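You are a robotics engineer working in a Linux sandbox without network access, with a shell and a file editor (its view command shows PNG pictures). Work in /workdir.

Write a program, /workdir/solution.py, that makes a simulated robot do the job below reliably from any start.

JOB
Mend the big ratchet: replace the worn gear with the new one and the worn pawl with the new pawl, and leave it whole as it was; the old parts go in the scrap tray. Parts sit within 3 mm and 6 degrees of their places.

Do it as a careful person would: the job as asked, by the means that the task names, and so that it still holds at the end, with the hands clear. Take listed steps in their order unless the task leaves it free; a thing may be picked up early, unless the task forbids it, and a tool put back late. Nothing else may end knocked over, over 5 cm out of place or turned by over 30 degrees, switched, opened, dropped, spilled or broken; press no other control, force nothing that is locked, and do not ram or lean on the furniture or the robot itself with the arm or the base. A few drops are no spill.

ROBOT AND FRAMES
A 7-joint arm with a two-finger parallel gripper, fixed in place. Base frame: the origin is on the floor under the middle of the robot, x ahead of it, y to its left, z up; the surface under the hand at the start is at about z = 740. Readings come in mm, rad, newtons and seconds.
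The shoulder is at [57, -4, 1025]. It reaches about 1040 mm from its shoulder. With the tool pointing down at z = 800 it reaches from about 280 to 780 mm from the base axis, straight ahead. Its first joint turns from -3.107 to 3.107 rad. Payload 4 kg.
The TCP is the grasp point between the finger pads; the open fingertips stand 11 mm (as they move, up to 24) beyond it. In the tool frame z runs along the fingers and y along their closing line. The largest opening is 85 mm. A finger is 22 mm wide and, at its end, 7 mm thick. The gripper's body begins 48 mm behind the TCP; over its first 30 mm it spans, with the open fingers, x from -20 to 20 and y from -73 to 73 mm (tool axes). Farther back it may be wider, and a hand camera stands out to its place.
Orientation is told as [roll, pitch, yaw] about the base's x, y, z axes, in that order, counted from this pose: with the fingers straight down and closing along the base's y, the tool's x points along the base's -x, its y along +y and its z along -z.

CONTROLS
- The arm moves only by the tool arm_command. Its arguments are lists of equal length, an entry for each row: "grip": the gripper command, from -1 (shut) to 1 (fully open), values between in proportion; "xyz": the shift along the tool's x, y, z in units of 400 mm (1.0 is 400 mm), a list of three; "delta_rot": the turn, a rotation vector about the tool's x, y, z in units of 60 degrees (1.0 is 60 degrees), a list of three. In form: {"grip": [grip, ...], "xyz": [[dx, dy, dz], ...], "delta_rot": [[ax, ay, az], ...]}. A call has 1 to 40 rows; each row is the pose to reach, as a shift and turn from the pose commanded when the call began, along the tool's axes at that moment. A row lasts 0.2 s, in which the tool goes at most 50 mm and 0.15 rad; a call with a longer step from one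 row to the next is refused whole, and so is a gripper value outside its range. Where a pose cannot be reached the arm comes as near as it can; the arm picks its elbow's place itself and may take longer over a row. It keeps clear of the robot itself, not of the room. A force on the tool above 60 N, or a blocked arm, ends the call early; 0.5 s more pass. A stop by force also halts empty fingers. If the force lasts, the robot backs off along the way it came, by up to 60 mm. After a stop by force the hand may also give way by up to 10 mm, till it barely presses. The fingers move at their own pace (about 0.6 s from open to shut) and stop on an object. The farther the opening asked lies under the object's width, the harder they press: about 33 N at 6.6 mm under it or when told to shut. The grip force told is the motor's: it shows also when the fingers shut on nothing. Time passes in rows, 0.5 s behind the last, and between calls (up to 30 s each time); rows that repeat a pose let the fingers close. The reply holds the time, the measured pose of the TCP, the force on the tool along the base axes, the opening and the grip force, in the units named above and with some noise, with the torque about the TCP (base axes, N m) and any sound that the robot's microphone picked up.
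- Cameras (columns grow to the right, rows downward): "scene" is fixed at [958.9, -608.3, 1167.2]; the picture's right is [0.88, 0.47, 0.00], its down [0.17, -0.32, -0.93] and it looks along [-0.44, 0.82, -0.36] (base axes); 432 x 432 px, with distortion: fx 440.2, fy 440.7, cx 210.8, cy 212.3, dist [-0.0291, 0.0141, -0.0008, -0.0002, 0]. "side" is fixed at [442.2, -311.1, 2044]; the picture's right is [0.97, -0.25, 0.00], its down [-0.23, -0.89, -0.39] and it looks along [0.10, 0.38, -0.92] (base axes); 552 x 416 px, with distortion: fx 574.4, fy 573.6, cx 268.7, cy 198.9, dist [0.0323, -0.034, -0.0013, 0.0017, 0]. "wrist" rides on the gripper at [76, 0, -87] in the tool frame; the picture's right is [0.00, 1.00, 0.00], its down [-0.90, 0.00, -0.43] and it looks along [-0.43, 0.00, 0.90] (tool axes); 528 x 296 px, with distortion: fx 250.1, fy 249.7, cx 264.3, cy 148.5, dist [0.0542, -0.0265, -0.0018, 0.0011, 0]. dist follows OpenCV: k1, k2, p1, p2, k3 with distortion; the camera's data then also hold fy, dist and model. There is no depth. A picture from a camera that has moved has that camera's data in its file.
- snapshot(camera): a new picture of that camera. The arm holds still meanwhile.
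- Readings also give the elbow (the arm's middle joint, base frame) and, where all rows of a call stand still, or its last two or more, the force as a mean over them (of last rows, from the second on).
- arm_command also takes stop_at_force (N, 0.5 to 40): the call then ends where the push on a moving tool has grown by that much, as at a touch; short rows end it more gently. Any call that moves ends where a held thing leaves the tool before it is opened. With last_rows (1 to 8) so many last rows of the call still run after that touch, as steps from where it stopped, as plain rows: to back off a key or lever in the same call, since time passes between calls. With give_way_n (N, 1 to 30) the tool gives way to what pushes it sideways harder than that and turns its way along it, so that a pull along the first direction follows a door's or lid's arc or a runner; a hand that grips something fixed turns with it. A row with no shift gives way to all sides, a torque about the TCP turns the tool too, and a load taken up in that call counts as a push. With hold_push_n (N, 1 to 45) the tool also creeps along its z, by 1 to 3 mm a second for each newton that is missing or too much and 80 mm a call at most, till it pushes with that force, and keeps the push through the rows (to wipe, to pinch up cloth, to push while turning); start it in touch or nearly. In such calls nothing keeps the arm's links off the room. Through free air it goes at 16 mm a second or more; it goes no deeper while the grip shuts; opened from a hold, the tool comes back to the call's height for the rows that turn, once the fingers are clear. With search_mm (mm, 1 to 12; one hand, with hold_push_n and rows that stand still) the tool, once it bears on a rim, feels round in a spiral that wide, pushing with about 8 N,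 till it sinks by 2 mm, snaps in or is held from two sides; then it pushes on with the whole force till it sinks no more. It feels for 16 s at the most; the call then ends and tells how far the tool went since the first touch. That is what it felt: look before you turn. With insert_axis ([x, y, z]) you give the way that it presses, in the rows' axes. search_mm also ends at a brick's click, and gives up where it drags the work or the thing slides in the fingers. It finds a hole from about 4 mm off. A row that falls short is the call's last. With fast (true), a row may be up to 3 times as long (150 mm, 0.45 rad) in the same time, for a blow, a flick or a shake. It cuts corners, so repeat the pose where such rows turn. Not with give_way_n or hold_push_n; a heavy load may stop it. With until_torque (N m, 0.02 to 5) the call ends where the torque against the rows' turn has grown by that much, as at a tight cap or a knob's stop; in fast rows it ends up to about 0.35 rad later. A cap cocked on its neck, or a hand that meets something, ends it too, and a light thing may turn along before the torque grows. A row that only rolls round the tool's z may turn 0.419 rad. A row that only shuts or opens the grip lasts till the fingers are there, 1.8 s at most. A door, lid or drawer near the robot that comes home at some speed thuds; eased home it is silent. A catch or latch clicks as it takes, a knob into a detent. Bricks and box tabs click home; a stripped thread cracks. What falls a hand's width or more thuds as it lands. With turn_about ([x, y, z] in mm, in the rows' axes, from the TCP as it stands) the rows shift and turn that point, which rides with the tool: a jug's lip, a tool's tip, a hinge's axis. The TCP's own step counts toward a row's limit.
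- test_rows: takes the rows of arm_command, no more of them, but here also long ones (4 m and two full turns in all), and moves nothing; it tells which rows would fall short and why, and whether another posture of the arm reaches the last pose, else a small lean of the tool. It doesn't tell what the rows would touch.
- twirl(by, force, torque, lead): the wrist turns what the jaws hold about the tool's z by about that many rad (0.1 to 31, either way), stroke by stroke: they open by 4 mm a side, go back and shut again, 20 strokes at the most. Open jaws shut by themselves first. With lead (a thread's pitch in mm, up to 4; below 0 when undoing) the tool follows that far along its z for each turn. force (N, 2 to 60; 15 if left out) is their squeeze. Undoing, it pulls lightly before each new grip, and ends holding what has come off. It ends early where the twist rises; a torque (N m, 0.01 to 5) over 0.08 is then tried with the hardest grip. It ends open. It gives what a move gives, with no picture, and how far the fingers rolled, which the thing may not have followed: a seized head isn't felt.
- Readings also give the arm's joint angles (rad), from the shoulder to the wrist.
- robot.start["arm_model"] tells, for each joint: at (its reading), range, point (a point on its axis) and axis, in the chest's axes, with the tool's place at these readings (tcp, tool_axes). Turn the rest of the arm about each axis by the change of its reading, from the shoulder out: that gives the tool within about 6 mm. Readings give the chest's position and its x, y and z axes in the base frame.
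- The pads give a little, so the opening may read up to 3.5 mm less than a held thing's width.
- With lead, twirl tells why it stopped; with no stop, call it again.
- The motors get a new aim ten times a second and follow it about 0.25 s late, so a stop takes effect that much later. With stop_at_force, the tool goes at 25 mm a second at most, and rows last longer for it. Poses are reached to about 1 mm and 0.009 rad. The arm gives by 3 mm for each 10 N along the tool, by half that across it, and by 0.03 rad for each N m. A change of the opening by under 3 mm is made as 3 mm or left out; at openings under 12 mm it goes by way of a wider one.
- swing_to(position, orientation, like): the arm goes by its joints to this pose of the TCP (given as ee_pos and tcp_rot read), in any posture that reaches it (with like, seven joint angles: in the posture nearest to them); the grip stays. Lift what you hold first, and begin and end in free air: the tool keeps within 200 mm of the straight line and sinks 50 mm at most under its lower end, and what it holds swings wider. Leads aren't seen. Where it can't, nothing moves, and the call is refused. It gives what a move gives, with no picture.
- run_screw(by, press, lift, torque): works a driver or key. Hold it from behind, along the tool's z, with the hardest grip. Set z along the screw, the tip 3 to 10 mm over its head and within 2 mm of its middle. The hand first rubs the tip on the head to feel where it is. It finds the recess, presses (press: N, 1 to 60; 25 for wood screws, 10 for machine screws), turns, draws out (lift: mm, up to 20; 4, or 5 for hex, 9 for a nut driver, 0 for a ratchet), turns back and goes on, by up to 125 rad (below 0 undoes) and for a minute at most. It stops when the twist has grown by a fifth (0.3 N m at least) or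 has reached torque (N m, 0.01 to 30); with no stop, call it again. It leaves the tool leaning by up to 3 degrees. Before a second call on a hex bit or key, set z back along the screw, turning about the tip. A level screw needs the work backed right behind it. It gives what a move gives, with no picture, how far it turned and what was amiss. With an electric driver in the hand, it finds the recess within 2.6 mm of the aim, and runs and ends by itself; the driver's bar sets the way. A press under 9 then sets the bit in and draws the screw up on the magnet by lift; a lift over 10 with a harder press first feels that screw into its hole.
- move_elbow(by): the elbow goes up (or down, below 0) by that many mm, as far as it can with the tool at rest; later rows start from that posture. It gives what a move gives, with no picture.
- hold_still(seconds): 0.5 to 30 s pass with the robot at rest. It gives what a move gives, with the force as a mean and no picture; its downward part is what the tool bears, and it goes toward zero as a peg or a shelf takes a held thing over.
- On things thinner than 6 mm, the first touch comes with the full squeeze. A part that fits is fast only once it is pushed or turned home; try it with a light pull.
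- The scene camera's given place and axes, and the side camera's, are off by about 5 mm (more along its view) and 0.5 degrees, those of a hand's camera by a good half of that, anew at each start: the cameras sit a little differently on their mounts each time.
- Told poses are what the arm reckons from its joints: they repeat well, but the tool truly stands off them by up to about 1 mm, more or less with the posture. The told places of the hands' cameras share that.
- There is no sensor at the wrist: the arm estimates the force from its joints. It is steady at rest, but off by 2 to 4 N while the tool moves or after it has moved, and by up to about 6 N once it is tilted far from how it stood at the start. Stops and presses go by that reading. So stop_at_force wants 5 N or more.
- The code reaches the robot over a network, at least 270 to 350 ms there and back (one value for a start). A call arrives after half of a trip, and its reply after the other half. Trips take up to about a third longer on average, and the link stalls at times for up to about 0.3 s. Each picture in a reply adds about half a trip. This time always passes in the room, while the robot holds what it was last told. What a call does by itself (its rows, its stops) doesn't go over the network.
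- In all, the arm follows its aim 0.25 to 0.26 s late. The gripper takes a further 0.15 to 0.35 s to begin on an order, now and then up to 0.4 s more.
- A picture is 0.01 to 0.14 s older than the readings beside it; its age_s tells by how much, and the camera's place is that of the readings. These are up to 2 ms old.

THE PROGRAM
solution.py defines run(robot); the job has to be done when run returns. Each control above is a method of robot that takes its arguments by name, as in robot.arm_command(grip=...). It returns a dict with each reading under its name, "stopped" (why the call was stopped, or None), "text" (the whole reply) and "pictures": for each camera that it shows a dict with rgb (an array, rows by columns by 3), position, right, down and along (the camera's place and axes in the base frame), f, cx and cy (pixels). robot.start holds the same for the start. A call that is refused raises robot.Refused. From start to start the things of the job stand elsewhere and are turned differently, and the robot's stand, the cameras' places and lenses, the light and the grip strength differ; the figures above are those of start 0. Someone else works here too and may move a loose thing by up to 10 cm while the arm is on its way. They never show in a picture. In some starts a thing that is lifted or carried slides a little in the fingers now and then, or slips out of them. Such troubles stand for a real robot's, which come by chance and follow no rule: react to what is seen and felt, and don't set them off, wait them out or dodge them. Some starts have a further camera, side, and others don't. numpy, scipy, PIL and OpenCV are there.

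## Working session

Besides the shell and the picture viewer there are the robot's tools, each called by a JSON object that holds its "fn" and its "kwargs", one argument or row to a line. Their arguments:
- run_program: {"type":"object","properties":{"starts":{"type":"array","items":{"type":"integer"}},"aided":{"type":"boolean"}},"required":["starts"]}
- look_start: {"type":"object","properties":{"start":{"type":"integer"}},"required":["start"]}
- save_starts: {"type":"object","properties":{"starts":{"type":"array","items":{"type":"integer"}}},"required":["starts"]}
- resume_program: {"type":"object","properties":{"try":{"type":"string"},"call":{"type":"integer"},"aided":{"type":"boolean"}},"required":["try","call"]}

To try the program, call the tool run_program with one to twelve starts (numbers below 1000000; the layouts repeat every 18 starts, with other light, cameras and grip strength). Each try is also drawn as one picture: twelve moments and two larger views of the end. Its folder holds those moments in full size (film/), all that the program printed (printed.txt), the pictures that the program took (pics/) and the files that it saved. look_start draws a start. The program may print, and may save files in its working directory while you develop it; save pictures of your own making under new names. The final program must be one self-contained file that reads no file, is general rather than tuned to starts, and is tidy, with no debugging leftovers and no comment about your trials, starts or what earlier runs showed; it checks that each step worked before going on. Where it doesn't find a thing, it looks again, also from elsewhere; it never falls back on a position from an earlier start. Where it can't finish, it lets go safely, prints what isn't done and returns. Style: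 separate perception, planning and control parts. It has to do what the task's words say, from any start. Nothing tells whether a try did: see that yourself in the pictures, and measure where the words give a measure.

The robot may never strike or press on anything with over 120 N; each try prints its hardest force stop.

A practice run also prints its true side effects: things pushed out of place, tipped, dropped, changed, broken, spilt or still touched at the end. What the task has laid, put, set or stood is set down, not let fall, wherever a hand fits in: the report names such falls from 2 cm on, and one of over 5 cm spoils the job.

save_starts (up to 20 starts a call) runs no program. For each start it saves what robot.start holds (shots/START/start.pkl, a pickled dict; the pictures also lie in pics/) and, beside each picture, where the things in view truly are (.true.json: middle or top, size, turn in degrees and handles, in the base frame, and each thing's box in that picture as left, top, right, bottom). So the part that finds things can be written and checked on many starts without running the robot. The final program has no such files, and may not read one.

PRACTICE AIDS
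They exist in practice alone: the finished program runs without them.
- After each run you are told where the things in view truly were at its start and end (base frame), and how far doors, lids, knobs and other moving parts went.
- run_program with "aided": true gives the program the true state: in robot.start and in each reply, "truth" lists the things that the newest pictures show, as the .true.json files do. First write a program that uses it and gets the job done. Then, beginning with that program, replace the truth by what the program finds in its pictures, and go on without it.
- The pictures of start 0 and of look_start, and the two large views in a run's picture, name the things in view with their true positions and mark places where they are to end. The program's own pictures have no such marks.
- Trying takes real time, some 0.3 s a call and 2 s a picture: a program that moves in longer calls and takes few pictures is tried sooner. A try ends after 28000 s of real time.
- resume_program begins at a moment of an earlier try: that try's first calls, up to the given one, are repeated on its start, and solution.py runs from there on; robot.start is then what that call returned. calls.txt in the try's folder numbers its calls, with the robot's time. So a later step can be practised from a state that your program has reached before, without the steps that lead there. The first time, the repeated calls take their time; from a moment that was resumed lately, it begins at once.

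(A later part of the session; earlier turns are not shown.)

```bash
cd /workdir && cat src/s3_planning.py src/s4_control.py
```

```text
# ======================================================================================
# Planning: what stands where, and poses and paths that keep clear of it
# ======================================================================================

SHOULDER = np.array([57.0, -4.0, 1025.0])
UPPER_ARM, FOREARM, WRIST_BEHIND_TCP = 421.0, 314.0, 310.0
EASY_REACH = (340.0, 700.0)     # from the shoulder to the wrist
EASY_BEND = (0.25, 1.9)         # of the wrist
STEEPEST_UPPER_ARM = 1.5        # beyond it the arm folds back over its shoulder
NEAREST_REACH = 290.0           # from the base's axis to the TCP
WRIST_ROLL_LIMIT = 2.85
LEAN_RANGE = np.radians([-25, 65])      # pitch near the bench; the camera is up when it is over 0
SELF_RIGHTING = np.radians(26)          # a part let go with less tilt settles on its foot
TRAVEL_HEIGHT = 122.0           # of the TCP over the bench; the fingers then clear every part
CARRY_CLEARANCE = 22.0          # under a held part, which may slide down in the fingers
FINGER_ROOM = 14.0              # by which the fingers open wider than a part
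DRAG_LENGTH = 45.0              # for a part that lies too close to something to be gripped
WORK_RADIUS = 400.0             # about the middle of the work area
ALL_YAWS = np.radians(np.arange(0, 360, 30))


class Bench:
    """What is known of the bench and of the things on it."""

    def __init__(self):
        self.height = BENCH_HEIGHT
        self.ratchet = None
        self.tray = None
        self.parts = {}         # the last known pose of each part
        self.middle = None      # of the work area
        self.mapped = False     # for each cell of a relief: whether it is bare or bears a known thing

    def things(self, without=None):
        """Pairs of a shape and its pose."""
        known = [(RATCHET, self.ratchet), (HOLLOW_TRAY, self.tray)]
        known += [(part.shape, placed) for part, placed in self.parts.items() if part is not without]
        return [(shape, placed) for shape, placed in known if placed is not None]

    def seat_of(self, part):
        return self.ratchet @ part.seat

    def middle_of(self, part):
        return apply(self.parts[part], part.shape.middle)

    def ground(self, extra=0.0):
        return Relief(self.middle, self.height + extra)

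    def relief(self, without=None):
        relief = self.ground()
        for shape, placed in self.things(without):
            relief.add(shape, placed)
        return relief

    def supports(self, part):
        """What a part may rest on, a little narrowed so that it finds its way into the pocket."""
        return self.relief(part).widened(-2)

    def obstacles(self, without=None):
        """All that is in the way. Unknown areas count as slopes, like the leaflet on its stand."""
        relief = self.relief(without).sloped(4.0)
        slopes = self.ground(1.5 * np.clip(depths(~self.mapped) - 5, 0, 180))
        return Relief(relief.middle, np.maximum(relief.heights, slopes.heights))

    def room(self, part):
        """For each cell of a relief: how far it is from anything but bare bench and this part."""
        return depths((self.relief(part).heights < self.height + 1) & (depths(~self.mapped) < 5))

    def map_surroundings(self, views):
        explained = self.relief().widened(20).heights > self.height + 1
        seen = self.mapped | explained | bare_bench(views, self.ground().points())
        areas, _ = ndimage.label(ndimage.binary_opening(seen, iterations=4))
        self.mapped = areas == Relief(self.middle, areas).under(self.ratchet[:3, 3])

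    def on_bench(self, points):
        """Those of the points that lie amid the mapped area, which may have small gaps."""
        amid = Relief(self.middle, depths(depths(~self.mapped) < 40) > 36)
        return [point for point in points
                if amid.under(point) and np.linalg.norm((point - self.middle)[:2]) < WORK_RADIUS]

    def in_tray(self, part):
        middle = apply(np.linalg.inv(self.tray), self.middle_of(part))
        return bool(inside(TRAY_INSIDE, middle[None, :2])[0]) and middle[2] < 34

    def over_head(self, part):
        middle = apply(np.linalg.inv(self.ratchet), self.middle_of(part))
        return bool(inside(HEAD_OUTLINE, middle[None, :2])[0])

    def set_aside(self, part):
        """Whether a part stands on the bench itself, well away from the ratchet's head."""
        placed = self.parts[part]
        return stands(placed) and placed[2, 3] < self.height + 2 and gap(placed, self.ratchet) > 100


def depths(area):
    """How many mm each cell of a relief lies inside an area."""
    return Relief.CELL * cv2.distanceTransform(area.astype(np.uint8), cv2.DIST_L2, 5)


def stands(placed):
    return tilt_of(placed) < np.radians(1)


# ---- poses of the arm ------------------------------------------------------------------

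def overreach(tool):
    """By about how many mm a tool pose lies outside what the arm reaches with its elbow up."""
    wrist = wrist_of(tool)
    distance = np.linalg.norm(wrist - SHOULDER)
    cosine = (UPPER_ARM ** 2 + distance ** 2 - FOREARM ** 2) / (2 * UPPER_ARM * distance)
    rise = np.arcsin((wrist - SHOULDER)[2] / distance) + np.arccos(min(cosine, 1.0))
    elbow = SHOULDER + UPPER_ARM * (np.cos(rise) * heading(azimuth(wrist)) + np.sin(rise) * UP)
    bend = np.arccos(np.clip(tool[:3, 2] @ (wrist - elbow) / FOREARM, -1.0, 1.0))
    return max(0.0, EASY_REACH[0] - distance, distance - EASY_REACH[1],
               NEAREST_REACH - np.linalg.norm(tool[:2, 3]),
               FOREARM * max(rise - STEEPEST_UPPER_ARM, EASY_BEND[0] - bend, bend - EASY_BEND[1]))


def wrist_of(tool):
    return apply(tool, [0, 0, -WRIST_BEHIND_TCP])


def azimuth(point):
    """The direction in which a point lies from the shoulder."""
    return float(np.arctan2(*(point - SHOULDER)[1::-1]))


def is_contorted(joints):
    """Whether the arm is so far from having its elbow up that a joint may run into its end."""
    return joints[1] < 0 or abs(joints[2]) > 1.5 or abs(joints[4]) > 2.2


def rest_posture(tool, bench):
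    """A pose high over the bench near a tool pose, and about the joint angles for it."""
    ahead = azimuth(tool[:3, 3])
    position = np.r_[(SHOULDER + 400 * heading(ahead))[:2], bench.height + 370]
    return tool_pose(position, ahead - np.pi / 2), [ahead, 0.4, 0.0, 1.3, 0.0, 1.4, np.pi / 2]


def lean_and_yaw(tool):
    """Split a tool's orientation into a lean (a level rotation vector) after a yaw."""
    back = -tool[:3, 2]
    axis = np.cross(UP, back)
    lean = axis * np.arctan2(np.linalg.norm(axis), back[2]) / max(np.linalg.norm(axis), 1e-9)
    return lean, yaw_of(Rotation.from_rotvec(-lean).as_matrix() @ tool[:3, :3])


def wrist_turn(start, roll, goal):
    """The yaw from start to goal that the last joint, now at roll, allows; and its new angle."""
    turn = wrapped(lean_and_yaw(goal)[1] - lean_and_yaw(start)[1])
    new_roll = roll + turn - wrapped(azimuth(wrist_of(goal)) - azimuth(wrist_of(start)))
    if abs(new_roll) > np.pi:
        turn, new_roll = (angle - 2 * np.pi * np.sign(new_roll) for angle in (turn, new_roll))
    return turn, new_roll


def glide(start, goal, step, turn=None):
    """Poses from start (left out) to goal along a line, at most step mm apart."""
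    (lean, yaw), (end_lean, end_yaw) = lean_and_yaw(start), lean_and_yaw(goal)
    turn = wrapped(end_yaw - yaw) if turn is None else turn
    shift = goal[:3, 3] - start[:3, 3]
    count = int(max(np.linalg.norm(shift) / step,
                    (abs(turn) + np.linalg.norm(end_lean - lean)) / 0.135)) + 1
    return [twisted(tool_pose(start[:3, 3] + share * shift, yaw + share * turn),
                    np.r_[0, 0, 0, lean + share * (end_lean - lean)])
            for share in np.arange(1, count + 1) / count]


def drawn_back(tool, by):
    return tool @ pose([0, 0, -by])


@dataclass
class Option:
    """A tool pose to choose from, with its own cost and the opening that the fingers will have."""
    tool: np.ndarray
    cost: float = 0.0
    opening: float = FULL_OPENING


def best_option(options, bench, without, arm_pose, roll):
    """The option that is cheapest when reach, the wrist's turn and clearance are counted too."""
    obstacles = bench.obstacles(without) if np.any(bench.mapped) else None
    hands = {opening: hand_points(opening) for opening in {option.opening for option in options}}
    best, least = None, np.inf
    for option in sorted(options, key=lambda option: option.cost):
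        if option.cost >= least:
            break
        tool = option.tool
        turn, new_roll = wrist_turn(arm_pose, roll, tool)
        above = at_height(tool, max(tool[2, 3], bench.height + TRAVEL_HEIGHT))
        cost = (option.cost + 0.3 * abs(turn) + 60 * max(0.0, abs(new_roll) - WRIST_ROLL_LIMIT)
                + max(overreach(tool), overreach(above)))
        if obstacles:
            clearance = obstacles.clearance(apply(tool, hands[option.opening]))
            cost += 25 * max(0.0, 1.2 - clearance) + 0.2 * max(0.0, 8 - clearance)
        if cost < least:
            best, least = option, cost
    return best


# ---- where to look from ----------------------------------------------------------------

def viewing_pose(point, distance, yaw, slant, pitch=0.0):
    """The tool pose from which the camera sees a point at slant from the fingers' direction."""
    tool = tool_pose([0, 0, 0], yaw, pitch)
    sight = distance * np.array([-np.sin(slant), 0.0, np.cos(slant)])
    return pose(point - apply(tool, CAMERA_IN_TOOL + sight)) @ tool


def wide_views(point, distance, yaws):
    return [Option(viewing_pose(point, distance, yaw, np.radians(20), np.radians(pitch)),
                   abs(pitch - 20) / 5) for yaw in yaws for pitch in (20, 10, 0, -10)]


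def close_views(point, lowest, yaws, slant):
    """Poses that look down on a point from near by, with the TCP not under a lowest height."""
    options = []
    for yaw in yaws:
        for pitch in (0, 10, -10, 20):
            for distance in range(150, 260, 10):
                tool = viewing_pose(point, distance, yaw, slant, np.radians(pitch))
                if tool[2, 3] >= lowest:
                    break
            options.append(Option(tool, abs(pitch) / 2))
    return options


def places_around(point, distance):
    """A point, and four others at a distance to its sides, behind it and before it."""
    ahead = azimuth(point)
    return [point] + [point + distance * heading(ahead + turn)
                      for turn in (np.pi / 2, -np.pi / 2, 0, np.pi)]


# ---- how to hold a part and where to put it --------------------------------------------

def standing_grips(part, placed):
    """Grips on a standing part that are fit to seat it; leaning ones reach farther."""
    pinch = part.pinches[0]
    options = []
    for turn in wrapped(np.linspace(0, 2 * np.pi, pinch.turns, endpoint=False)):
        for pitch in np.radians([0] if part.flat else [0, 10, -10, 20]):
            tips = tool_pose([0, 0, part.tip_height + 11 * abs(np.sin(pitch))], turn, pitch)
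            options.append(Option(drawn_back(placed @ tips, finger_reach(pinch.width)),
                                  30 * abs(pitch) + (abs(turn) if part.symmetry == 1 else 0.0),
                                  pinch.width + FINGER_ROOM))
    return options


def tumbled_grips(part, placed):
    """Grips on a part that lies anyhow. Those with which it can be stood up are cheaper."""
    options = []
    for rank, pinch in enumerate(part.pinches):
        pitches = np.radians(np.arange(-180, 180, 10) if rank else np.arange(-110, 111, 10))
        for turn in np.linspace(0, 2 * np.pi, pinch.turns, endpoint=False):
            for pitch in pitches:
                spot = placed @ tool_pose([0, 0, pinch.height], turn, pitch)
                lean = np.pi - tilt_of(spot)
                tilt_left = abs(pitch - np.clip(pitch, *LEAN_RANGE))
                if lean > np.radians(45):
                    continue
                for depth in (2.5, 1.0) if part.flat else (10.0, 7.0, 4.0, 2.0):
                    cost = (6 * lean + 20 * abs(spot[2, 1]) - 0.7 * depth + 15 * rank
                            + (15 * tilt_left if tilt_left < SELF_RIGHTING else 25))
                    options.append(Option(drawn_back(spot, finger_reach(pinch.width) - depth),
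                                          cost + 7, pinch.width + FINGER_ROOM))
    return options


def is_cramped(bench, part, grip):
    return bench.obstacles(part).clearance(apply(grip.tool, hand_points(grip.opening))) < -1


def ways_to_touch(part, placed):
    """Poses of the shut fingers just over a part's thick end."""
    body = part.shape.prisms[0]
    spot = apply(placed, [20.0 if part.flat else 0.0, 0, (body.low + body.high) / 2])
    spot[2] = apply(placed, body.corners())[:, 2].max() + finger_reach(0.0)
    return [Option(tool_pose(spot, yaw), 0.0, 0.0) for yaw in ALL_YAWS]


def way_out(bench, part):
    """The level shift along which a part gets into the open soonest."""
    room = Relief(bench.middle, np.minimum(bench.room(part), 50))
    outline = apply(bench.parts[part], part.shape.corners)
    return max((DRAG_LENGTH * heading(angle) for angle in np.radians(np.arange(0, 360, 15))),
               key=lambda shift: sum(np.sqrt(room.under(outline + share * shift)).sum()
                                     for share in (0.1, 0.2, 0.4, 0.7, 1.0)))


def free_places(bench, part, near, count=4):
    """Some points of bare bench with room around them, within easy reach and close to near."""
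    room, points = bench.room(part), bench.ground().points()
    reach = np.linalg.norm((points - SHOULDER)[..., :2], axis=2)
    cost = (np.linalg.norm((points - near)[..., :2], axis=2) + 10 * np.maximum(72 - room, 0)
            + 10 * np.maximum(reach - 580, 0) + 10 * np.maximum(350 - reach, 0))
    places = []
    for _ in range(count):
        best = np.unravel_index(np.argmin(cost), cost.shape)
        places.append((points[best], cost[best] / 20))
        cost[np.linalg.norm(points - points[best], axis=2) < 50] = np.inf
    return places


def tray_places(bench, part):
    """Points on the tray's floor; those near another part cost more."""
    others = [bench.middle_of(other) for other in bench.parts if other is not part]
    points = apply(bench.tray, [[0, y, TRAY_FLOOR] for y in (30, -30)])
    return [(point, sum(max(0.0, 55 - np.linalg.norm((other - point)[:2])) for other in others))
            for point in points]


def ways_to_set_down(part, held, opening, places):
    """Tool poses that set a held part down at one of the places, on its foot if that can be."""
    options = []
    for pitch in np.arange(LEAN_RANGE[0], LEAN_RANGE[1] + 0.01, np.radians(5)):
        tilt = tilt_of(tool_pose([0, 0, 0], 0, pitch) @ held)
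        cost = 3 * abs(pitch) + (40 * tilt if tilt < SELF_RIGHTING else 40 + 10 * abs(tilt - 1.7))
        for yaw in ALL_YAWS:
            tool = tool_pose([0, 0, 0], yaw, pitch)
            foot = apply(tool @ held, part.shape.middle)
            foot[2] = apply(tool @ held, part.shape.corners)[:, 2].min()
            options += [Option(pose(point - foot) @ tool, cost + extra, opening)
                        for point, extra in places]
    return options


def ways_to_seat(part, held, opening, seat):
    return [Option(turned @ np.linalg.inv(held), 0.0, opening)
            for turned in turns_of(seat, part.symmetry)]


# ---- paths -----------------------------------------------------------------------------

def lifted(line, heights, rise):
    """The poses of a line at these heights or over them, so that no step rises by more."""
    steps_apart = np.abs(np.subtract.outer(np.arange(len(line)), np.arange(len(line))))
    return [at_height(tool, z) for tool, z in zip(line, np.max(heights - rise * steps_apart, axis=1))]


def travelling_path(bench, start, goal, turn):
    """Tool poses that take the empty hand from start to goal, high over what lies between."""
    line = [start] + glide(start, goal, 32.0, turn)
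    heights = np.maximum([tool[2, 3] for tool in line], bench.height + TRAVEL_HEIGHT)
    if np.any(bench.mapped):
        obstacles, hand = bench.obstacles(), hand_points(FULL_OPENING)
        heights = np.maximum(heights, [tool[2, 3] + 12 - obstacles.clearance(apply(tool, hand))
                                       for tool in line])
    line = lifted(line, heights, 32.0)
    return glide(start, line[0], 20.0) + line[1:] + glide(line[-1], goal, 20.0)


def carrying_path(bench, part, held, opening, start, goal, turn):
    """Tool poses that take a held part from start to over goal, low over what lies between."""
    line = [start] + glide(start, goal, 14.0, turn)
    obstacles = bench.obstacles(part).widened(4)
    load, hand = apply(held, part.shape.rims), hand_points(opening)
    heights = [tool[2, 3] + max(CARRY_CLEARANCE - obstacles.clearance(apply(tool, load)),
                                10 - obstacles.clearance(apply(tool, hand))) for tool in line]
    line = lifted(line, ndimage.maximum_filter1d(heights, 3, mode="nearest"), 18.0)
    lift = glide(start, line[0], 2.5)
    return lift[:4] + glide(lift[:4][-1], line[0], 8.0) + line[1:]


# ======================================================================================
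# Control: moving the arm by poses in the base frame
# ======================================================================================

class Setback(Exception):
    """A step did not work; it may be tried again."""


class OutOfReach(Setback):
    """The arm fell short of a pose."""


class Arm:
    """Keeps track of the commanded pose, and turns paths into rows."""

    def __init__(self, robot):
        self.robot = robot
        self.reading = robot.start
        self.aim = self.measured
        self.grip = 1.0
        self.mount = np.zeros(6)
        self.sounds = ""

    @property
    def measured(self):
        roll, pitch, yaw = self.reading["tcp_rot"]
        return tool_pose(self.reading["ee_pos"], yaw, pitch, roll)

    @property
    def opening(self):
        return self.reading["opening"]

    @property
    def roll(self):
        return self.reading["joint angles"][6]

    @property
    def upward_force(self):
        return self.reading["force"][2]

    def set_opening(self, opening):
        """Choose the opening for the moves to come."""
        self.grip = float(np.clip(2 * opening / FULL_OPENING - 1, -1, 1))

    def open_to(self, opening):
        self.set_opening(opening)
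        self.follow([self.aim] * 4)

    def follow(self, path, **options):
        """Run through a list of poses. Returns why the arm was stopped, or None."""
        while path:
            steps = [np.linalg.inv(self.aim) @ target for target in path[:40]]
            turns = [Rotation.from_matrix(step[:3, :3]).as_rotvec() for step in steps]
            count = next((i for i, turn in enumerate(turns) if np.linalg.norm(turn) > 2.9), len(steps))
            try:
                self.reading = self.robot.arm_command(
                    grip=[self.grip] * count,
                    xyz=[(step[:3, 3] / 400).tolist() for step in steps[:count]],
                    delta_rot=[(turn / np.radians(60)).tolist() for turn in turns[:count]], **options)
            except self.robot.Refused as refusal:
                raise Setback(f"a move was refused: {refusal}") from refusal
            self.sounds += "".join(line for line in self.reading["text"].splitlines()
                                   if line.startswith("heard"))
            if self.reading["stopped"]:
                self.aim = self.aim_after_stop(path[:count])
                return self.reading["stopped"]
            if "out of reach" in self.reading["text"]:
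                self.aim = self.measured
                raise OutOfReach("the arm fell short of a pose")
            self.aim, path = path[count - 1], path[count:]
        return None

    def aim_after_stop(self, path):
        """Where the commanded pose lies after a stopped call: on the path, or as measured."""
        if "row's line" not in self.reading["stopped"]:
            return self.measured
        corners = [self.aim] + path
        fine = [target for pair in zip(corners, corners[1:]) for target in glide(*pair, 0.1)]
        return min([self.aim] + fine,
                   key=lambda target: np.linalg.norm(target[:3, 3] - self.measured[:3, 3]))

    def run(self, path):
        """Run through a path in free air, and come to rest at its end."""
        stopped = self.follow(path + path[-1:])
        if stopped:
            raise Setback(stopped.split(";")[0].split(": ", 1)[-1])
        if np.linalg.norm(self.measured[:3, 3] - self.aim[:3, 3]) > 2.5:
            self.follow([self.aim] * 2)

    def move(self, goal, step=20.0):
        self.run(glide(self.aim, goal, step))

    def withdraw(self, by):
        """Draw the empty hand back. Fingers that come off a thing may stop the call once."""
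        goal = drawn_back(self.aim, by)
        if self.follow(glide(self.aim, goal, 10.0)):
            self.move(goal, 10.0)

    def choose(self, options, bench, without=None):
        return best_option(options, bench, without, self.aim, self.roll)

    def turn_to(self, goal):
        return wrist_turn(self.aim, self.roll, goal)[0]

    def straighten(self, bench):
        """Rise into free air, and swing into a posture with the elbow up."""
        rest, joints = rest_posture(self.aim, bench)
        with contextlib.suppress(OutOfReach):
            above = tool_pose(rest[:3, 3], lean_and_yaw(self.aim)[1])
            self.run(travelling_path(bench, self.aim, above, 0.0))
        with contextlib.suppress(self.robot.Refused):
            self.reading = self.robot.swing_to(position=rest[:3, 3].tolist(),
                                               orientation=[0.0, 0.0, yaw_of(rest)], like=joints)
            self.aim = self.measured if self.reading["stopped"] else rest

    def travel(self, goal, bench):
        if is_contorted(self.reading["joint angles"]):
            self.straighten(bench)
        self.run(travelling_path(bench, self.aim, goal, self.turn_to(goal)))

    def settle_at(self, goal):
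        """Go to a nearby pose, and take out what the readings show to be amiss."""
        self.move(goal, 10.0)
        for _ in range(2):
            miss = goal[:3, 3] - self.measured[:3, 3]
            if np.linalg.norm(miss[:2]) < 0.5:
                break
            self.move(pose(0.7 * miss) @ self.aim)

    def feel(self, shift, force=6.0):
        """Move slowly by up to a shift. Returns whether the arm was stopped on the way."""
        return bool(self.follow(glide(self.aim, pose(shift) @ self.aim, 2.5), stop_at_force=force))

    def look(self):
        picture = self.robot.snapshot(camera="wrist")["pictures"]["wrist"]
        return View(picture, self.mount, self.measured, self.opening)
```

```bash
cd /workdir && cat src/s5_job.py; cat dev/hook.py dev/fault.py dev/f_all.py dev/ev.sh dev/lib.py dev/mkresume.py
```

```text
# ======================================================================================
# Looking: the camera is taken to where the bench's things can be measured
# ======================================================================================

STEEP, ASLANT = np.radians(10), np.radians(24)      # of a close view, from the fingers' direction
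SURE_FIT, FAIR_FIT = 0.45, 0.28                     # edge scores


class Scout:
    """Finds the things with the hand's camera, and notes them on the bench."""

    def __init__(self, arm, bench):
        self.arm, self.bench = arm, bench
        self.head_sightings = []

    def look_from(self, options):
        self.arm.set_opening(FULL_OPENING)
        with contextlib.suppress(OutOfReach):
            self.arm.travel(self.arm.choose(options, self.bench).tool, self.bench)
        return self.arm.look()

    def look_closely(self, point, yaws, slant):
        return self.look_from(close_views(point, self.bench.height + 92, yaws, slant))

    def roam(self, point, distance):
        """Wide views of a point and then of the whole work area, each from another side."""
        for place in [point] + places_around(self.bench.middle, 150):
            yaws = yaw_of(self.arm.aim) + np.array([-0.8, 0.8, -1.6, 1.6])
            yield self.look_from(wide_views(np.r_[place[:2], self.bench.height], distance, yaws))

    def top_height(self, point):
        """Feel with shut fingers for the top of what should reach up to a point, or None."""
        arm, reach = self.arm, finger_reach(0.0)
        arm.set_opening(0.0)
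        arm.travel(tool_pose(point + (reach + 26) * UP, yaw_of(arm.aim)), self.bench)
        touched = arm.feel(-38 * UP)
        height = arm.measured[2, 3] - reach
        arm.withdraw(14)
        return height if touched else None

    # ---- the first survey --------------------------------------------------------------

    def survey(self):
        bench = self.bench
        views = [self.find_ratchet()]
        bench.middle = bench.ratchet[:3, 3] + 80 * heading(azimuth(bench.ratchet[:3, 3]))
        bench.mapped = False
        views += [self.look_from(wide_views(bench.middle, 460, [azimuth(bench.middle) + turn]))
                  for turn in (-np.pi, -np.pi / 2)]
        self.head_sightings = [(WORN_HEAD, view) for view in views]
        self.measure_ratchet()
        self.find_tray(views)
        bench.map_surroundings(views)
        for part in (NEW_GEAR, NEW_PAWL):
            fits = self.candidates(part, views)
            if fits and fits[0].edges > FAIR_FIT:
                bench.parts[part] = fits[0].pose
        bench.map_surroundings(views)
        for part in (NEW_GEAR, NEW_PAWL):
            if part not in bench.parts:
                self.find(part)

    def find_ratchet(self):
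        """Look where the scene camera sees the red tray, then all round. Returns the view."""
        arm, bench = self.arm, self.bench
        scene = View(arm.robot.start["pictures"]["scene"], np.zeros(6))
        hints = sorted(scene.blobs("red", bench.height + 15, 8000, 150000), key=lambda blob: -blob[1])
        places = [point for point, _ in hints if 250 < np.linalg.norm(point[:2]) < 850][:1]
        ahead = azimuth(arm.aim[:3, 3])
        places += [520 * heading(ahead + turn) for turn in (0, 0.6, 1.2, 0.3, -0.3, -0.9)]
        arm.move(at_height(arm.aim, max(arm.aim[2, 3], bench.height + 340)))
        for place in places:
            place = np.r_[place[:2], bench.height]
            view = self.look_from(wide_views(place, 460, [azimuth(place) - np.pi / 2]))
            head = find_head(view, bench.height)
            if head:
                bench.ratchet = head.pose
                bench.parts = {part: bench.seat_of(part) for part in (COVER, WORN_GEAR, WORN_PAWL)}
                return view
        raise Setback("the ratchet was not found")

    def sight_head(self, turns):
        head = apply(self.bench.ratchet, [12, 0, HOUSING_TOP])
        yaws = yaw_of(self.bench.ratchet) + np.array(turns)
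        return [self.look_from([Option(viewing_pose(head, 160, yaw, np.radians(18)))]) for yaw in yaws]

    def measure_ratchet(self):
        """Fix the head's place, the bench's height and the camera's mount, by sight and touch."""
        arm, bench = self.arm, self.bench
        views = self.sight_head((-np.pi, -np.pi / 2, 0))
        bench.ratchet, arm.mount[:] = first_calibration(WORN_HEAD, bench.ratchet, views)
        self.head_sightings += [(WORN_HEAD, view) for view in views]
        self.calibrate(5.0)
        top = self.top_height(apply(bench.ratchet, [0, 0, WORN_HEAD.height]))
        if top is None:
            raise Setback("the ratchet's head was not felt where it was seen")
        bench.height = top - WORN_HEAD.height
        self.calibrate(0.0)
        if rated(WORN_HEAD, bench.ratchet, views).edges < SURE_FIT:
            raise Setback("the views of the ratchet's head do not agree")
        bench.parts = {part: bench.seat_of(part) for part in bench.parts}

    def calibrate(self, height_play):
        self.bench.ratchet, self.arm.mount[:] = align(
            self.head_sightings, at_height(self.bench.ratchet, self.bench.height),
            ON_A_LEVEL + height_play * np.r_[UP, 0, 0, 0], MOUNT_PLAY, (4, 3, 2, 1.5, 1.5))

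    def measure_pocket(self):
        self.head_sightings += [(EMPTY_HEAD, view) for view in self.sight_head((-np.pi / 2, 0))]
        self.calibrate(0.0)

    def find_tray(self, views=()):
        bench = self.bench
        tray = best_of(filter(None, (find_tray(view, bench.height) for view in views)))
        if not tray:
            views = self.roam(bench.middle if bench.tray is None else bench.tray[:3, 3], 460)
            tray = next(filter(None, (find_tray(view, bench.height) for view in views)), None)
        if not tray:
            raise Setback("the scrap tray was not found")
        bench.tray = tray.pose

    def confirm_tray(self, view):
        if refined(TRAY, self.bench.tray, [view]).edges < 0.6:
            self.find_tray()

    # ---- the loose parts ---------------------------------------------------------------

    def patches(self, part, view, z):
        """Points on the bench where a view shows a part's colour and no other known thing."""
        blobs = view.blobs(part.colour, z, 50, 5000, self.bench.things(part))
        return self.bench.on_bench([point for point, _ in blobs])

    def candidates(self, part, views):
        """Rough fits of a part to the patches of wide views, the best first."""
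        points = []
        for view in views:
            for point in self.patches(part, view, self.bench.height + 20):
                if all(np.linalg.norm(point - other) > 20 for other in points):
                    points.append(point)
        supports = self.bench.supports(part)
        views = [view.apart_from(self.bench.things(part)) for view in views]
        return sorted((find_standing(part, point, views, supports, 2.5) for point in points),
                      key=lambda fit: -fit.score)

    def likely_points(self, part):
        """Where a part was last, what else looks like it from there and around, and the head."""
        bench = self.bench
        head = apply(bench.ratchet, [12, 0, HOUSING_TOP])
        last = bench.middle_of(part) if part in bench.parts else head
        yield last
        for view in self.roam(last, 380):
            yield from (apply(fit.pose, part.shape.middle) for fit in self.candidates(part, [view])[:3])
            yield head

    def find(self, part):
        """Look for a part until its pose is known. Returns the close views that show it."""
        tried = []
        for point in self.likely_points(part):
            if all(np.linalg.norm((point - other)[:2]) > 15 for other in tried):
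                tried.append(point)
                placed, views = self.inspect(part, point)
                if placed is not None:
                    self.bench.parts[part] = placed
                    self.bench.map_surroundings(views)
                    return views
        raise Setback(f"the {part.name} was not found")

    def inspect(self, part, point):
        """The pose of a part that stands or lies near a point (else None), and the views taken."""
        bench = self.bench
        supports = bench.supports(part)
        point = np.r_[point[:2], min(supports.widened(12).under(point), bench.height + 36) + 15]
        views = [self.look_closely(point, ALL_YAWS, STEEP)]
        yaw = yaw_of(self.arm.aim)
        if find_standing(part, point, views, supports, 2.0).edges < SURE_FIT:
            patch = min(self.patches(part, views[0], point[2]), default=None,
                        key=lambda patch: np.linalg.norm(patch - point))
            if patch is not None and np.linalg.norm(patch - point) < 90:
                point = patch
            elif point[2] < bench.height + 20:
                return None, views
        views.append(self.look_closely(point, [yaw - np.pi / 2, yaw + np.pi / 2], STEEP))
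        standing = find_standing(part, point, views, supports, 2.0)
        if standing.edges > SURE_FIT and standing.colour > 0.6:
            return standing.pose, views
        yaw = yaw_of(self.arm.aim)
        views += [self.look_closely(point, [yaw + turn], ASLANT) for turn in (0.7, 0.7 + np.pi)]
        fit = find_tumbled(part, point, views, supports, bench.things(part))
        if fit.edges < FAIR_FIT or fit.colour < 0.3:
            return None, views
        level = pose(fit.pose[:3, 3], yaw_of(fit.pose))
        drop = supports.clearance(apply(level, part.shape.rims))
        if tilt_of(fit.pose) < np.radians(5) and abs(drop) < 3:
            return refined(part.shape, raised(level, -drop), views).pose, views
        return fit.pose, views

    def confirm(self, part, views=()):
        """Make sure by a new view that a part is where it was, and measure it anew."""
        placed, view = self.bench.parts[part], self.arm.look()
        fit = refined(part.shape, placed, [*views, view], ON_A_LEVEL if stands(placed) else IN_SPACE)
        before = rated(part.shape, fit.pose, views).edges if views else SURE_FIT
        if rated(part.shape, fit.pose, [view]).edges < 0.55 * before:
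            raise Setback(f"the {part.name} is not where it was")
        self.bench.parts[part] = fit.pose
        return view


# ======================================================================================
# Handling: taking a part, carrying it and putting it down
# ======================================================================================

DRAG_PUSH = 7.0             # newtons
NUDGES = ((0.0, 0.0), (1.5, 0.0), (-1.5, 0.0), (0.0, 1.5), (0.0, -1.5))


class Hand:
    """Handles one part at a time."""

    def __init__(self, arm, bench, scout):
        self.arm, self.bench, self.scout = arm, bench, scout
        self.held = None            # the pose of the held part in the tool's frame
        self.width = 0.0            # the opening with which it was taken
        self.fit_to_seat = False    # whether it was taken standing, and so sits true in the fingers
        self.failed_grips = []      # since the last one that worked
        self.just_dragged = False

    def holds(self):
        return self.held is not None and abs(self.arm.opening - self.width) < 3

    def pick_up(self, part, views):
        """Grip a part. views are those in which it was found; without any it is in its seat."""
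        arm, bench = self.arm, self.bench
        placed = bench.parts[part]
        self.fit_to_seat = stands(placed)
        grips = standing_grips(part, placed) if stands(placed) else tumbled_grips(part, placed)
        self.failed_grips = [tool for tool in self.failed_grips if gap(tool, placed) < 60]
        for grip in grips:
            grip.cost += sum(12 for failed in self.failed_grips
                             if gap(failed, grip.tool) < 12 and angle_between(failed, grip.tool) < 0.3)
        grip = arm.choose(grips, bench, part)
        if views and not bench.over_head(part) and not self.just_dragged:
            if len(self.failed_grips) > 1 or is_cramped(bench, part, grip):
                self.drag(part)
                raise Setback(f"the {part.name} had to be dragged into the open")
        self.just_dragged = False
        try:
            arm.set_opening(FULL_OPENING)
            arm.travel(drawn_back(grip.tool, 50), bench)
            if views:
                self.scout.confirm(part, views)
            self.grasp(part, bench.parts[part] @ np.linalg.inv(placed) @ grip.tool, grip.opening)
        except Setback:
            self.failed_grips.append(grip.tool)
            raise

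    def grasp(self, part, tool, opening):
        arm, along = self.arm, tool[:3, 2]
        arm.open_to(opening)
        arm.settle_at(drawn_back(tool, 27))
        if arm.feel(along * (along @ (tool[:3, 3] - arm.measured[:3, 3]))):
            arm.withdraw(30)
            raise Setback(f"the fingers met something on the way to the {part.name}")
        arm.open_to(0.0)
        if abs(arm.opening + FINGER_ROOM - opening) > (2.5 if self.fit_to_seat else 4.0):
            arm.open_to(opening)
            arm.withdraw(40)
            raise Setback(f"the fingers missed the {part.name}")
        self.width, self.failed_grips = arm.opening, []
        self.held = np.linalg.inv(arm.measured) @ self.bench.parts[part]
        if self.fit_to_seat:
            self.held[1, 3] = 0.0

    def drag(self, part):
        """Bear lightly on a part with shut fingers, and slide it away from what is next to it."""
        arm, bench = self.arm, self.bench
        self.just_dragged, self.failed_grips = True, []
        arm.set_opening(0.0)
        arm.travel(raised(arm.choose(ways_to_touch(part, bench.parts[part]), bench, part).tool, 20), bench)
        if arm.feel(-32 * UP):
            shift = pose(way_out(bench, part))
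            arm.follow(glide(arm.aim, shift @ arm.aim, 4.0), hold_push_n=DRAG_PUSH)
            arm.aim, bench.parts[part] = arm.measured, shift @ bench.parts[part]
        arm.withdraw(40)

    @contextlib.contextmanager
    def keeping_track(self, part):
        """Around a move with a held part: note where the part got to, and check the hold."""
        try:
            yield
        finally:
            self.bench.parts[part] = self.arm.measured @ self.held
        if not self.holds():
            raise Setback(f"the {part.name} has left the fingers")

    def carry(self, part, options):
        """Take the held part to over the best of some tool poses, and return that pose."""
        arm = self.arm
        goal = arm.choose(options, self.bench, part).tool
        with self.keeping_track(part):
            arm.run(carrying_path(self.bench, part, self.held, self.width, arm.aim, goal,
                                  arm.turn_to(goal)))
        return goal

    def lower(self, part, goal):
        """Sink toward a tool pose by feel. Returns whether the part's foot got all the way down."""
< truncated lines 308-350 >
...ere it is."""
        if self.holds():
            with contextlib.suppress(Setback):
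                self.put_aside(part)
        if self.holds():
            self.arm.feel((self.bench.height - self.arm.aim[2, 3]) * UP, 8.0)
            self.release(part, self.arm.measured)
        self.held = None

    def press_cover(self):
        """Press the cover home with the fingertips, to both sides of the gear's square."""
        arm, bench, opening = self.arm, self.bench, 34.0
        top = apply(bench.ratchet, [9, 0, HOUSING_TOP + COVER_THICKNESS + finger_reach(opening)])
        above = [Option(tool, 0.0, opening)
                 for tool in turns_of(tool_pose(top + 30 * UP, yaw_of(bench.ratchet)), 2)]
        arm.travel(arm.choose(above, bench).tool, bench)
        arm.open_to(opening)
        lies_flat = arm.feel(-35 * UP) and arm.measured[2, 3] < top[2] + 3.5
        for _ in range(14):
            if not lies_flat or "snap" in arm.sounds or arm.upward_force > 48:
                break
            arm.follow([raised(arm.aim, -2.5)] * 2)
        arm.withdraw(top[2] + 34 - arm.aim[2, 3])
        if not lies_flat:
            raise Setback("the cover does not lie flat on the housing")
        if "snap" not in arm.sounds:
            raise Setback("the cover did not snap home")


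# ======================================================================================
# The job
# ======================================================================================

ATTEMPTS = 12


class Job:
    """The steps of the repair. Each checks its result, and raises Setback if that is amiss."""

    def __init__(self, robot):
        self.arm, self.bench = Arm(robot), Bench()
        self.scout = Scout(self.arm, self.bench)
        self.hand = Hand(self.arm, self.bench, self.scout)

    def steps(self):
        """What is to be done, how, and with which part."""
        return [("find the ratchet, the tray and the new parts", self.survey, None),
                ("take the cover off", self.take_cover_off, COVER),
                ("put the worn gear in the scrap tray", self.scrap, WORN_GEAR),
                ("put the worn pawl in the scrap tray", self.scrap, WORN_PAWL),
                ("measure the empty housing", self.measure_pocket, None),
                ("fit the new pawl", self.fit, NEW_PAWL),
                ("fit the new gear", self.fit, NEW_GEAR),
                ("put the cover back on", self.put_cover_on, COVER)]

    def survey(self, _part, _first_try):
        self.scout.survey()

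    def measure_pocket(self, _part, _first_try):
        self.scout.measure_pocket()

    def take_cover_off(self, cover, first_try):
        views = [] if first_try else self.scout.find(cover)
        if not self.bench.set_aside(cover):
            self.hand.pick_up(cover, views)
            self.hand.put_aside(cover)
            self.scout.confirm(cover)

    def scrap(self, part, first_try):
        views = []
        if not first_try:
            self.scout.find_tray()
            views = self.scout.find(part)
        if not self.bench.in_tray(part):
            self.hand.pick_up(part, views)
            self.hand.set_down(part, tray_places(self.bench, part))
            self.scout.confirm_tray(self.scout.confirm(part))
        if not self.bench.in_tray(part):
            raise Setback(f"the {part.name} is not in the scrap tray")

    def take_standing(self, part):
        """Pick a part up so that it can be seated; one that has tumbled is stood up first."""
        self.hand.pick_up(part, self.scout.find(part))
        if not self.hand.fit_to_seat:
            self.hand.put_aside(part)
            self.hand.pick_up(part, self.scout.find(part))
        if not self.hand.fit_to_seat:
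            raise Setback(f"the {part.name} does not stand yet")

    def fit(self, part, _first_try):
        self.take_standing(part)
        self.hand.seat(part)
        top = apply(self.bench.seat_of(part), part.shape.height * UP)
        felt = self.scout.top_height(top)
        if felt is None or abs(felt - top[2]) > 2.5:
            raise Setback(f"the {part.name} does not sit right")

    def put_cover_on(self, cover, _first_try):
        self.take_standing(cover)
        self.arm.sounds = ""
        self.hand.seat(cover)
        self.hand.press_cover()

    def persist(self, step, part):
        """Try a step until it works. Returns whether it did."""
        for attempt in range(ATTEMPTS):
            try:
                step(part, attempt == 0)
                return True
            except Setback as setback:
                print("Setback:", setback)
            with contextlib.suppress(Setback):
                self.hand.let_go(part)
        return False

    def clear_away(self):
        self.arm.set_opening(FULL_OPENING)
        with contextlib.suppress(Setback):
            self.arm.move(at_height(self.arm.aim, max(self.arm.aim[2, 3], self.bench.height + 200)))


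def run(robot):
    job = Job(robot)
    steps = job.steps()
    while steps and job.persist(*steps[0][1:]):
        steps.pop(0)
    job.clear_away()
    if steps:
        print("Not done:", "; ".join(what for what, _, _ in steps))
    else:
        print("The ratchet is mended.")


# ---- development only ----
import pickle as _pk, time as _tm
_JL=open('joints.txt','w'); _LOG=open('log.txt','w'); _ST={'n':0,'truth':{},'t':0}
def _d(T): return '[%.1f %.1f %.1f] y%.1f t%.1f'%(*T[:3,3],np.degrees(yaw_of(T)),np.degrees(tilt_of(T)))
def _fmt(x):
    if isinstance(x,Fit): return '%s e%.2f c%.2f'%(_d(x.pose),x.edges,x.colour)
    if isinstance(x,np.ndarray) and x.shape==(4,4): return _d(x)
    if isinstance(x,np.ndarray): return str(x.round(1))
    if isinstance(x,float): return '%.1f'%x
    return str(x)
def _tr(part): return _ST['truth'].get('ratchet cover' if part is COVER else part.name)
def _log(*a): print('#%d t%.0f'%(_ST['n'],_ST['t']),*map(_fmt,a),file=_LOG,flush=True)
def _vs(part,T):
    t=_tr(part)
    if not t: return ''
    return 'ERR %s TRUE y%s t%s'%((apply(T,part.shape.middle)-t['centre']).round(1),t['yaw'],t['tilt'])
def _wrap(owner,name,after):
    f=owner[name] if isinstance(owner,dict) else getattr(owner,name)
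    def g(*a,**k):
        t0=_tm.process_time(); out=f(*a,**k); after(out,_tm.process_time()-t0,*a); return out
    if isinstance(owner,dict): owner[name]=g
    else: setattr(owner,name,g)
def _tumbled(out,dt,part,point,views,supports,known):
    _log('tumbled',part.name,out,_vs(part,out.pose),'%.0fs'%dt)
    b=_ST['job'].bench
    _pk.dump(dict(part=part.name,point=point,views=[v.n for v in views],truth=_tr(part),fit=out.pose,height=b.height,ratchet=b.ratchet,tray=b.tray,parts={p.name:T for p,T in b.parts.items()}),open('case%03d.pkl'%_ST['n'],'wb'))
_wrap(globals(),'find_tumbled',_tumbled)
_wrap(globals(),'find_standing',lambda out,dt,part,point,views,s,step: step<2.2 and _log('standing',part.name,len(views),out,_vs(part,out.pose)))
_wrap(globals(),'find_slide',lambda out,dt,*a:_log('slide',out))
_wrap(Scout,'candidates',lambda out,dt,s,part,v:_log('cands',part.name,*[_fmt(f)+' |' for f in out[:3]],_vs(part,out[0].pose) if out else ''))
_wrap(Scout,'confirm',lambda out,dt,s,part,*v:_log('confirm',part.name,s.bench.parts[part],'e%.2f'%rated(part.shape,s.bench.parts[part],[_ST['view']]).edges,_vs(part,s.bench.parts[part])))
_wrap(Scout,'calibrate',lambda out,dt,s,h:h or _log('calibrated',s.bench.ratchet,[round(rated(sh,s.bench.ratchet,[v]).edges,2) for sh,v in s.head_sightings]))
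_wrap(Scout,'top_height',lambda out,dt,s,p:_log('top',out and out-p[2]))
_wrap(Hand,'lower',lambda out,dt,s,part,goal:_log('lower',part.name,out,s.arm.measured[2,3]-goal[2,3],'pitch %.0f'%(180-np.degrees(tilt_of(goal))),_vs(part,goal@s.held)))
_wrap(Hand,'grasp',lambda out,dt,s,part,tool,o:_log('grasped',part.name,s.arm.opening,'lean %.0f'%(180-np.degrees(tilt_of(tool)))))
def _looked(out,dt,s): out.n=_ST['n']; _ST['view']=out
_wrap(Arm,'look',_looked)
_print=print
def print(*a,**k):
    if not k: _log('>>>',*a)
    if k or not str(a[0]).startswith('Setback'): _print(*a,**k)
class _Spy:
    def __init__(s,r): s.r=r; s.start=r.start; s.Refused=r.Refused; s.last=r.start
    def __getattr__(s,name):
        def call(**kw):
            out=getattr(s.r,name)(**kw); _ST['n']+=1
            if 'ee_pos' in out:
                s.last=out; _ST['t']=out['time_s']; _print(_ST['n'],name,out['joint angles'],out['ee_pos'],out['tcp_rot'],out['elbow'],out['force'],out['opening'],file=_JL,flush=True)
            def _T(l): r,p,y=l['tcp_rot']; return tool_pose(l['ee_pos'],y,p,r)
            for t in out.get('truth',[]):
                if 'centre' in t and 'tilt' in t and 'foot_top_z' in t and 'yaw' in t:
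                    o=_ST['truth'].get(t['name']); t=dict(t,T=_T(s.last),n=_ST['n']); _ST['truth'][t['name']]=t
                    if o:
                        dw=np.subtract(t['centre'],o['centre']); dt=apply(np.linalg.inv(t['T']),t['centre'])-apply(np.linalg.inv(o['T']),o['centre'])
                        if np.linalg.norm(dw)>2.5 and np.linalg.norm(dt)>2.5:
                            _log('EVENT %s since #%d: %s -> %s tool d%s tilt %s->%s z %s'%(t['name'],o['n'],o['centre'],t['centre'],dt.round(0),o['tilt'],t['tilt'],t['foot_top_z']))
            if name=='snapshot':
                _pk.dump(dict(pictures=out['pictures'],truth=out.get('truth',[]),tool=_T(s.last),open=s.last['opening'],mount=_ST['job'].arm.mount.copy()),open('v%03d.pkl'%_ST['n'],'wb'))
            heard=[x[:150] for x in out['text'].split('\n') if x.startswith('heard') or 'short' in x]
            st=out.get('stopped')
            if st and 'as much as was asked' in st: st=None
            if st or heard: _log('  !',(st or '')[:70],heard,out.get('ee_pos'),out.get('opening'),out.get('force'))
            return out
        return call
_run=run
_wrap(Job,'__init__',lambda out,dt,s,r:_ST.update(job=s))
def run(robot):
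    _run(_Spy(robot))
    _log('END cpu %.0f'%_tm.process_time())
_wrap(Arm,'straighten',lambda out,dt,s,b:_log('>>> straightened',s.reading['joint angles'],s.reading['text'][:100].replace('\n',' ')))


# ---- development only: drops on purpose, to exercise the recovery ----
_FA={'rng':None,'n':0}
def _faulty_carry(self, part, options):
    arm=self.arm
    if _FA['rng'] is None: _FA['rng']=np.random.default_rng(int(arm.robot.start['pictures']['wrist']['rgb'].sum())+_SALT)
    rng=_FA['rng']
    if _FA['n']<_MAXF and part.name in _WHICH and rng.random()<_PF:
        _FA['n']+=1
        goal=arm.choose(options,self.bench,part).tool
        path=carrying_path(self.bench,part,self.held,self.width,arm.aim,goal,arm.turn_to(goal))
        k=int(rng.integers(3,len(path)+1))
        _log('>>> FAULT',part.name,k,len(path))
        with self.keeping_track(part):
            T=[np.linalg.inv(arm.aim)@t for t in path[:k+3]]
            if len(T)>40 or max(np.linalg.norm(Rotation.from_matrix(t[:3,:3]).as_rotvec()) for t in T)>2.9:
                arm.run(path[:k-2]); path=path[k-2:]; k=2; T=[np.linalg.inv(arm.aim)@t for t in path[:k+3]]
            T+=[T[-1]]*(k+3-len(T))
            g=2*(self.width+25)/85-1
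            arm.reading=arm.robot.arm_command(grip=[-1.0]*(k-2)+[min(g,1.0)]*5,xyz=[(t[:3,3]/400).tolist() for t in T],
                delta_rot=[(Rotation.from_matrix(t[:3,:3]).as_rotvec()/np.radians(60)).tolist() for t in T])
            arm.aim=arm.measured
            arm.grip=min(g,1.0); arm.follow([arm.aim]*2)
            raise Setback('dropped on purpose')
    return _carry(self,part,options)
_carry=Hand.carry; Hand.carry=_faulty_carry
_SALT=0; _MAXF=3; _PF=0.5; _WHICH=('cover','worn gear','worn pawl','new gear','new pawl')
#!/bin/bash
# condensed events of a batch
for d in /workdir/runs/$1_*; do echo "== ${d##*/}"; grep "EVENT\|>>>\| ! \|tumbled" $d/log.txt | grep -v "heard: pop'\] \[\|heard: snap\|is mended\|on purpose\|EVENT scrap" | sed -E 's/ since #[0-9]+//; s/tool d\[[^]]*\] //; s/ z \[[^]]*\]//; s/\.0//g; s/ t[0-9]+ / /; s/>>> //; s/tumbled ([a-z ]+) \[[^]]*\] y[^ ]+/tumbled \1/; s/; the commanded pose is//' | cut -c1-150; done
import sys,pickle,glob,os,time
_src=''.join(open(f).read() for f in sorted(glob.glob('/workdir/src/s*.py')))
exec(compile(_src,'all.py','exec'),globals())
sys.path.insert(0,'/workdir/dev')
from mont import mont
np.set_printoptions(precision=2,suppress=True,linewidth=160)
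def tool_from_pic(p):
    c=np.eye(4); c[:3]=np.column_stack([p[k] for k in ('right','down','along','position')])
    s,co=0.4312,0.9023
    m=np.eye(4); m[:3]=np.column_stack([[0,1,0],[-co,0,-s],[-s,0,co],CAMERA_IN_TOOL])
    return c@np.linalg.inv(m)
def loadview(f,mount,opening=85):
    r=pickle.load(open(f,'rb')); p=r['pictures']['wrist']
    v=View(p,mount,r.get('tool',tool_from_pic(p)),r.get('open',opening)); v.rgb=p['rgb']; v.truth={t['name']:t for t in r.get('truth',[]) if 'centre' in t}; v.rec=r
    return v
def overlay(v,items,sc=4,half=60,centre=None,gain=1.3,mask=True):
    im=(255*(v.rgb[...,::-1]/255.)**(1/gain)).astype(np.uint8)
    if mask:
        e=(v.usable>0.5)&(cv2.erode(v.usable,np.ones((3,3),np.uint8))<0.5); im[e]=(255,100,0)
    pts=[v.edges_of(s,T)[1] for s,T in items]
    if half is None: x0=y0=0; crop=im
    else:
        if centre is None: centre=pts[0].mean(0) if len(pts[0]) else np.array([264,148])
        x0=int(np.clip(centre[0]-half,0,528-2*half)); y0=int(np.clip(centre[1]-half,0,296-2*half)); crop=im[y0:y0+2*half,x0:x0+2*half]
    crop=cv2.resize(crop,None,fx=sc,fy=sc,interpolation=cv2.INTER_CUBIC)
    for P in pts:
        for p in P: cv2.circle(crop,(int(round((p[0]-x0+.5)*sc-.5)),int(round((p[1]-y0+.5)*sc-.5))),1 if sc>2.5 else 0,(0,255,0),-1)
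    return crop
def desc(T): return '[%.1f %.1f %.1f] yaw %.1f tilt %.1f'%(*T[:3,3],np.degrees(yaw_of(T)),np.degrees(tilt_of(T)))
# usage: mkresume.py case.pkl step_index  -> dev/res.py
import sys,pickle,numpy as np,os,glob
c=pickle.load(open(sys.argv[1],'rb')); d=os.path.dirname(sys.argv[1])
mount=pickle.load(open('%s/v%03d.pkl'%(d,c['views'][-1]),'rb'))['mount']
L=lambda a:'np.array(%s)'%np.round(a,5).tolist()
open('/workdir/dev/res.py','w').write(f'''

def _resumed(self,_p,_f):
    b=self.bench; b.height={c['height']}; b.ratchet={L(c['ratchet'])}; b.tray={L(c['tray'])}; self.arm.mount[:]={L(mount)}
    byname={{p.name:p for p in (COVER,WORN_GEAR,WORN_PAWL,NEW_GEAR,NEW_PAWL)}}
    b.parts={{byname[k]:v for k,v in {{{', '.join('%r: %s'%(k,L(v)) for k,v in c['parts'].items())}}}.items()}}
    b.middle=b.ratchet[:3,3]+80*heading(azimuth(b.ratchet[:3,3]))
    self.arm.open_to(85); self.arm.withdraw(60)
    b.map_surroundings([self.scout.look_from(wide_views(b.middle,460,[azimuth(b.middle)+t])) for t in (-np.pi,-np.pi/2)])
_steps=Job.steps
def _later(step): return lambda part,first: step(part,False)
Job.steps=lambda self:[('resume',lambda p,f:_resumed(self,p,f),None)]+[(w,_later(s) if i==0 else s,p) for i,(w,s,p) in enumerate(_steps(self)[{sys.argv[2]}:{sys.argv[3] if len(sys.argv)>3 else ''}])]
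Scout.measure_pocket=lambda self:None
''')
```

```bash
cd /workdir && sed -n 300,356p src/s5_job.py; ls runs | tail -40; ls runs/020_42 | head -80 | tr '\n' ' '; cat dev/mont.py dev/ed.py
```

```text
        goal = arm.choose(options, self.bench, part).tool
        with self.keeping_track(part):
            arm.run(carrying_path(self.bench, part, self.held, self.width, arm.aim, goal,
                                  arm.turn_to(goal)))
        return goal

    def lower(self, part, goal):
        """Sink toward a tool pose by feel. Returns whether the part's foot got all the way down."""
        arm = self.arm
        with self.keeping_track(part):
            arm.settle_at(at_height(goal, arm.aim[2, 3]))
            arm.feel((goal[2, 3] - 5 - arm.aim[2, 3]) * UP, 8.0)
        early = arm.measured[2, 3] - goal[2, 3]
        if early < 11 or early - find_slide(part, self.bench.parts[part], arm.look()) < 4:
            return True
        with self.keeping_track(part):
            arm.move(raised(arm.aim, 8), 4.0)
        return False

    def release(self, part, goal):
        self.bench.parts[part] = goal @ self.held
        self.held = None
        self.arm.open_to(self.width + FINGER_ROOM)
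        self.arm.withdraw(40)

    def set_down(self, part, places):
        """Put the held part down at the best of some (point, cost) places that proves free."""
        while places:
            goal = self.carry(part, ways_to_set_down(part, self.held, self.width + FINGER_ROOM, places))
            if self.lower(part, goal):
                self.release(part, goal)
                return
            here = self.bench.middle_of(part)
            places = [place for place in places if np.linalg.norm((place[0] - here)[:2]) > 20]
        raise Setback(f"no free place was found for the {part.name}")

    def put_aside(self, part):
        self.set_down(part, free_places(self.bench, part, self.bench.middle_of(part)))

    def seat(self, part):
        """Put the held part into its seat; if it meets the rim, try a little to each side."""
        goal = self.carry(part, ways_to_seat(part, self.held, self.width + FINGER_ROOM,
                                             self.bench.seat_of(part)))
        for nudge in NUDGES:
            if self.lower(part, pose(self.bench.ratchet[:3, :2] @ nudge) @ goal):
                self.release(part, goal)
                return
        raise Setback(f"the {part.name} does not go into its seat")

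    def let_go(self, part):
        """Leave the hand empty: a part still in it is put aside, or else down where it is."""
        if self.holds():
            with contextlib.suppress(Setback):
                self.put_aside(part)
        if self.holds():
            self.arm.feel((self.bench.height - self.arm.aim[2, 3]) * UP, 8.0)
            self.release(part, self.arm.measured)
013_start17
013_start2
013_start24
013_start7
013_start8
014_start0
015_start12
016_start0
016_start1
016_start10
016_start11
016_start2
016_start3
016_start4
016_start5
016_start6
016_start7
016_start8
016_start9
017_start21
017_start31
018_start31
019_start31
020_start32
020_start33
020_start34
020_start35
020_start36
020_start37
020_start38
020_start40
020_start41
020_start42
020_start44
020_start47
021_start44
021_start8
023_start28
023_start30
023_start44
import sys,pickle,numpy as np,cv2
def load(f):
    if f.endswith('.pkl'):
        r=pickle.load(open(f,'rb')); return list(r['pictures'].values())[0]['rgb'][...,::-1]
    return cv2.imread(f)
def mont(ims,nc):
    H=max(i.shape[0] for i in ims);W=max(i.shape[1] for i in ims)
    ims=list(ims)
    while len(ims)%nc: ims.append(np.zeros_like(ims[0]))
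    ims=[np.pad(i,((0,H-i.shape[0]),(0,W-i.shape[1]),(0,0))) for i in ims]
    return np.vstack([np.hstack(ims[i:i+nc]) for i in range(0,len(ims),nc)])
if __name__=='__main__':
    out,nc,sc,crop=sys.argv[1],int(sys.argv[2]),float(sys.argv[3]),sys.argv[4]
    ims=[]
    for f in sys.argv[5:]:
        im=load(f)
        if crop!='-':
            x0,y0,x1,y1=map(int,crop.split(',')); im=im[y0:y1,x0:x1]
        ims.append(cv2.resize(im,None,fx=sc,fy=sc,interpolation=cv2.INTER_CUBIC))
    cv2.imwrite(out,mont(ims,nc))
def sub(p,a,b):
    p='/workdir/src/'+[f for f in __import__('os').listdir('/workdir/src') if f.startswith('s%d'%p)][0]
    s=open(p).read(); assert s.count(a)==1,(p,a,s.count(a)); open(p,'w').write(s.replace(a,b))ls: cannot access 'runs/020_42': No such file or directory
```

```bash
cd /workdir && cut -c1-190 runs/020_42/log.txt | sed -n 5,60p
```

```text
cut: runs/020_42/log.txt: No such file or directory
```

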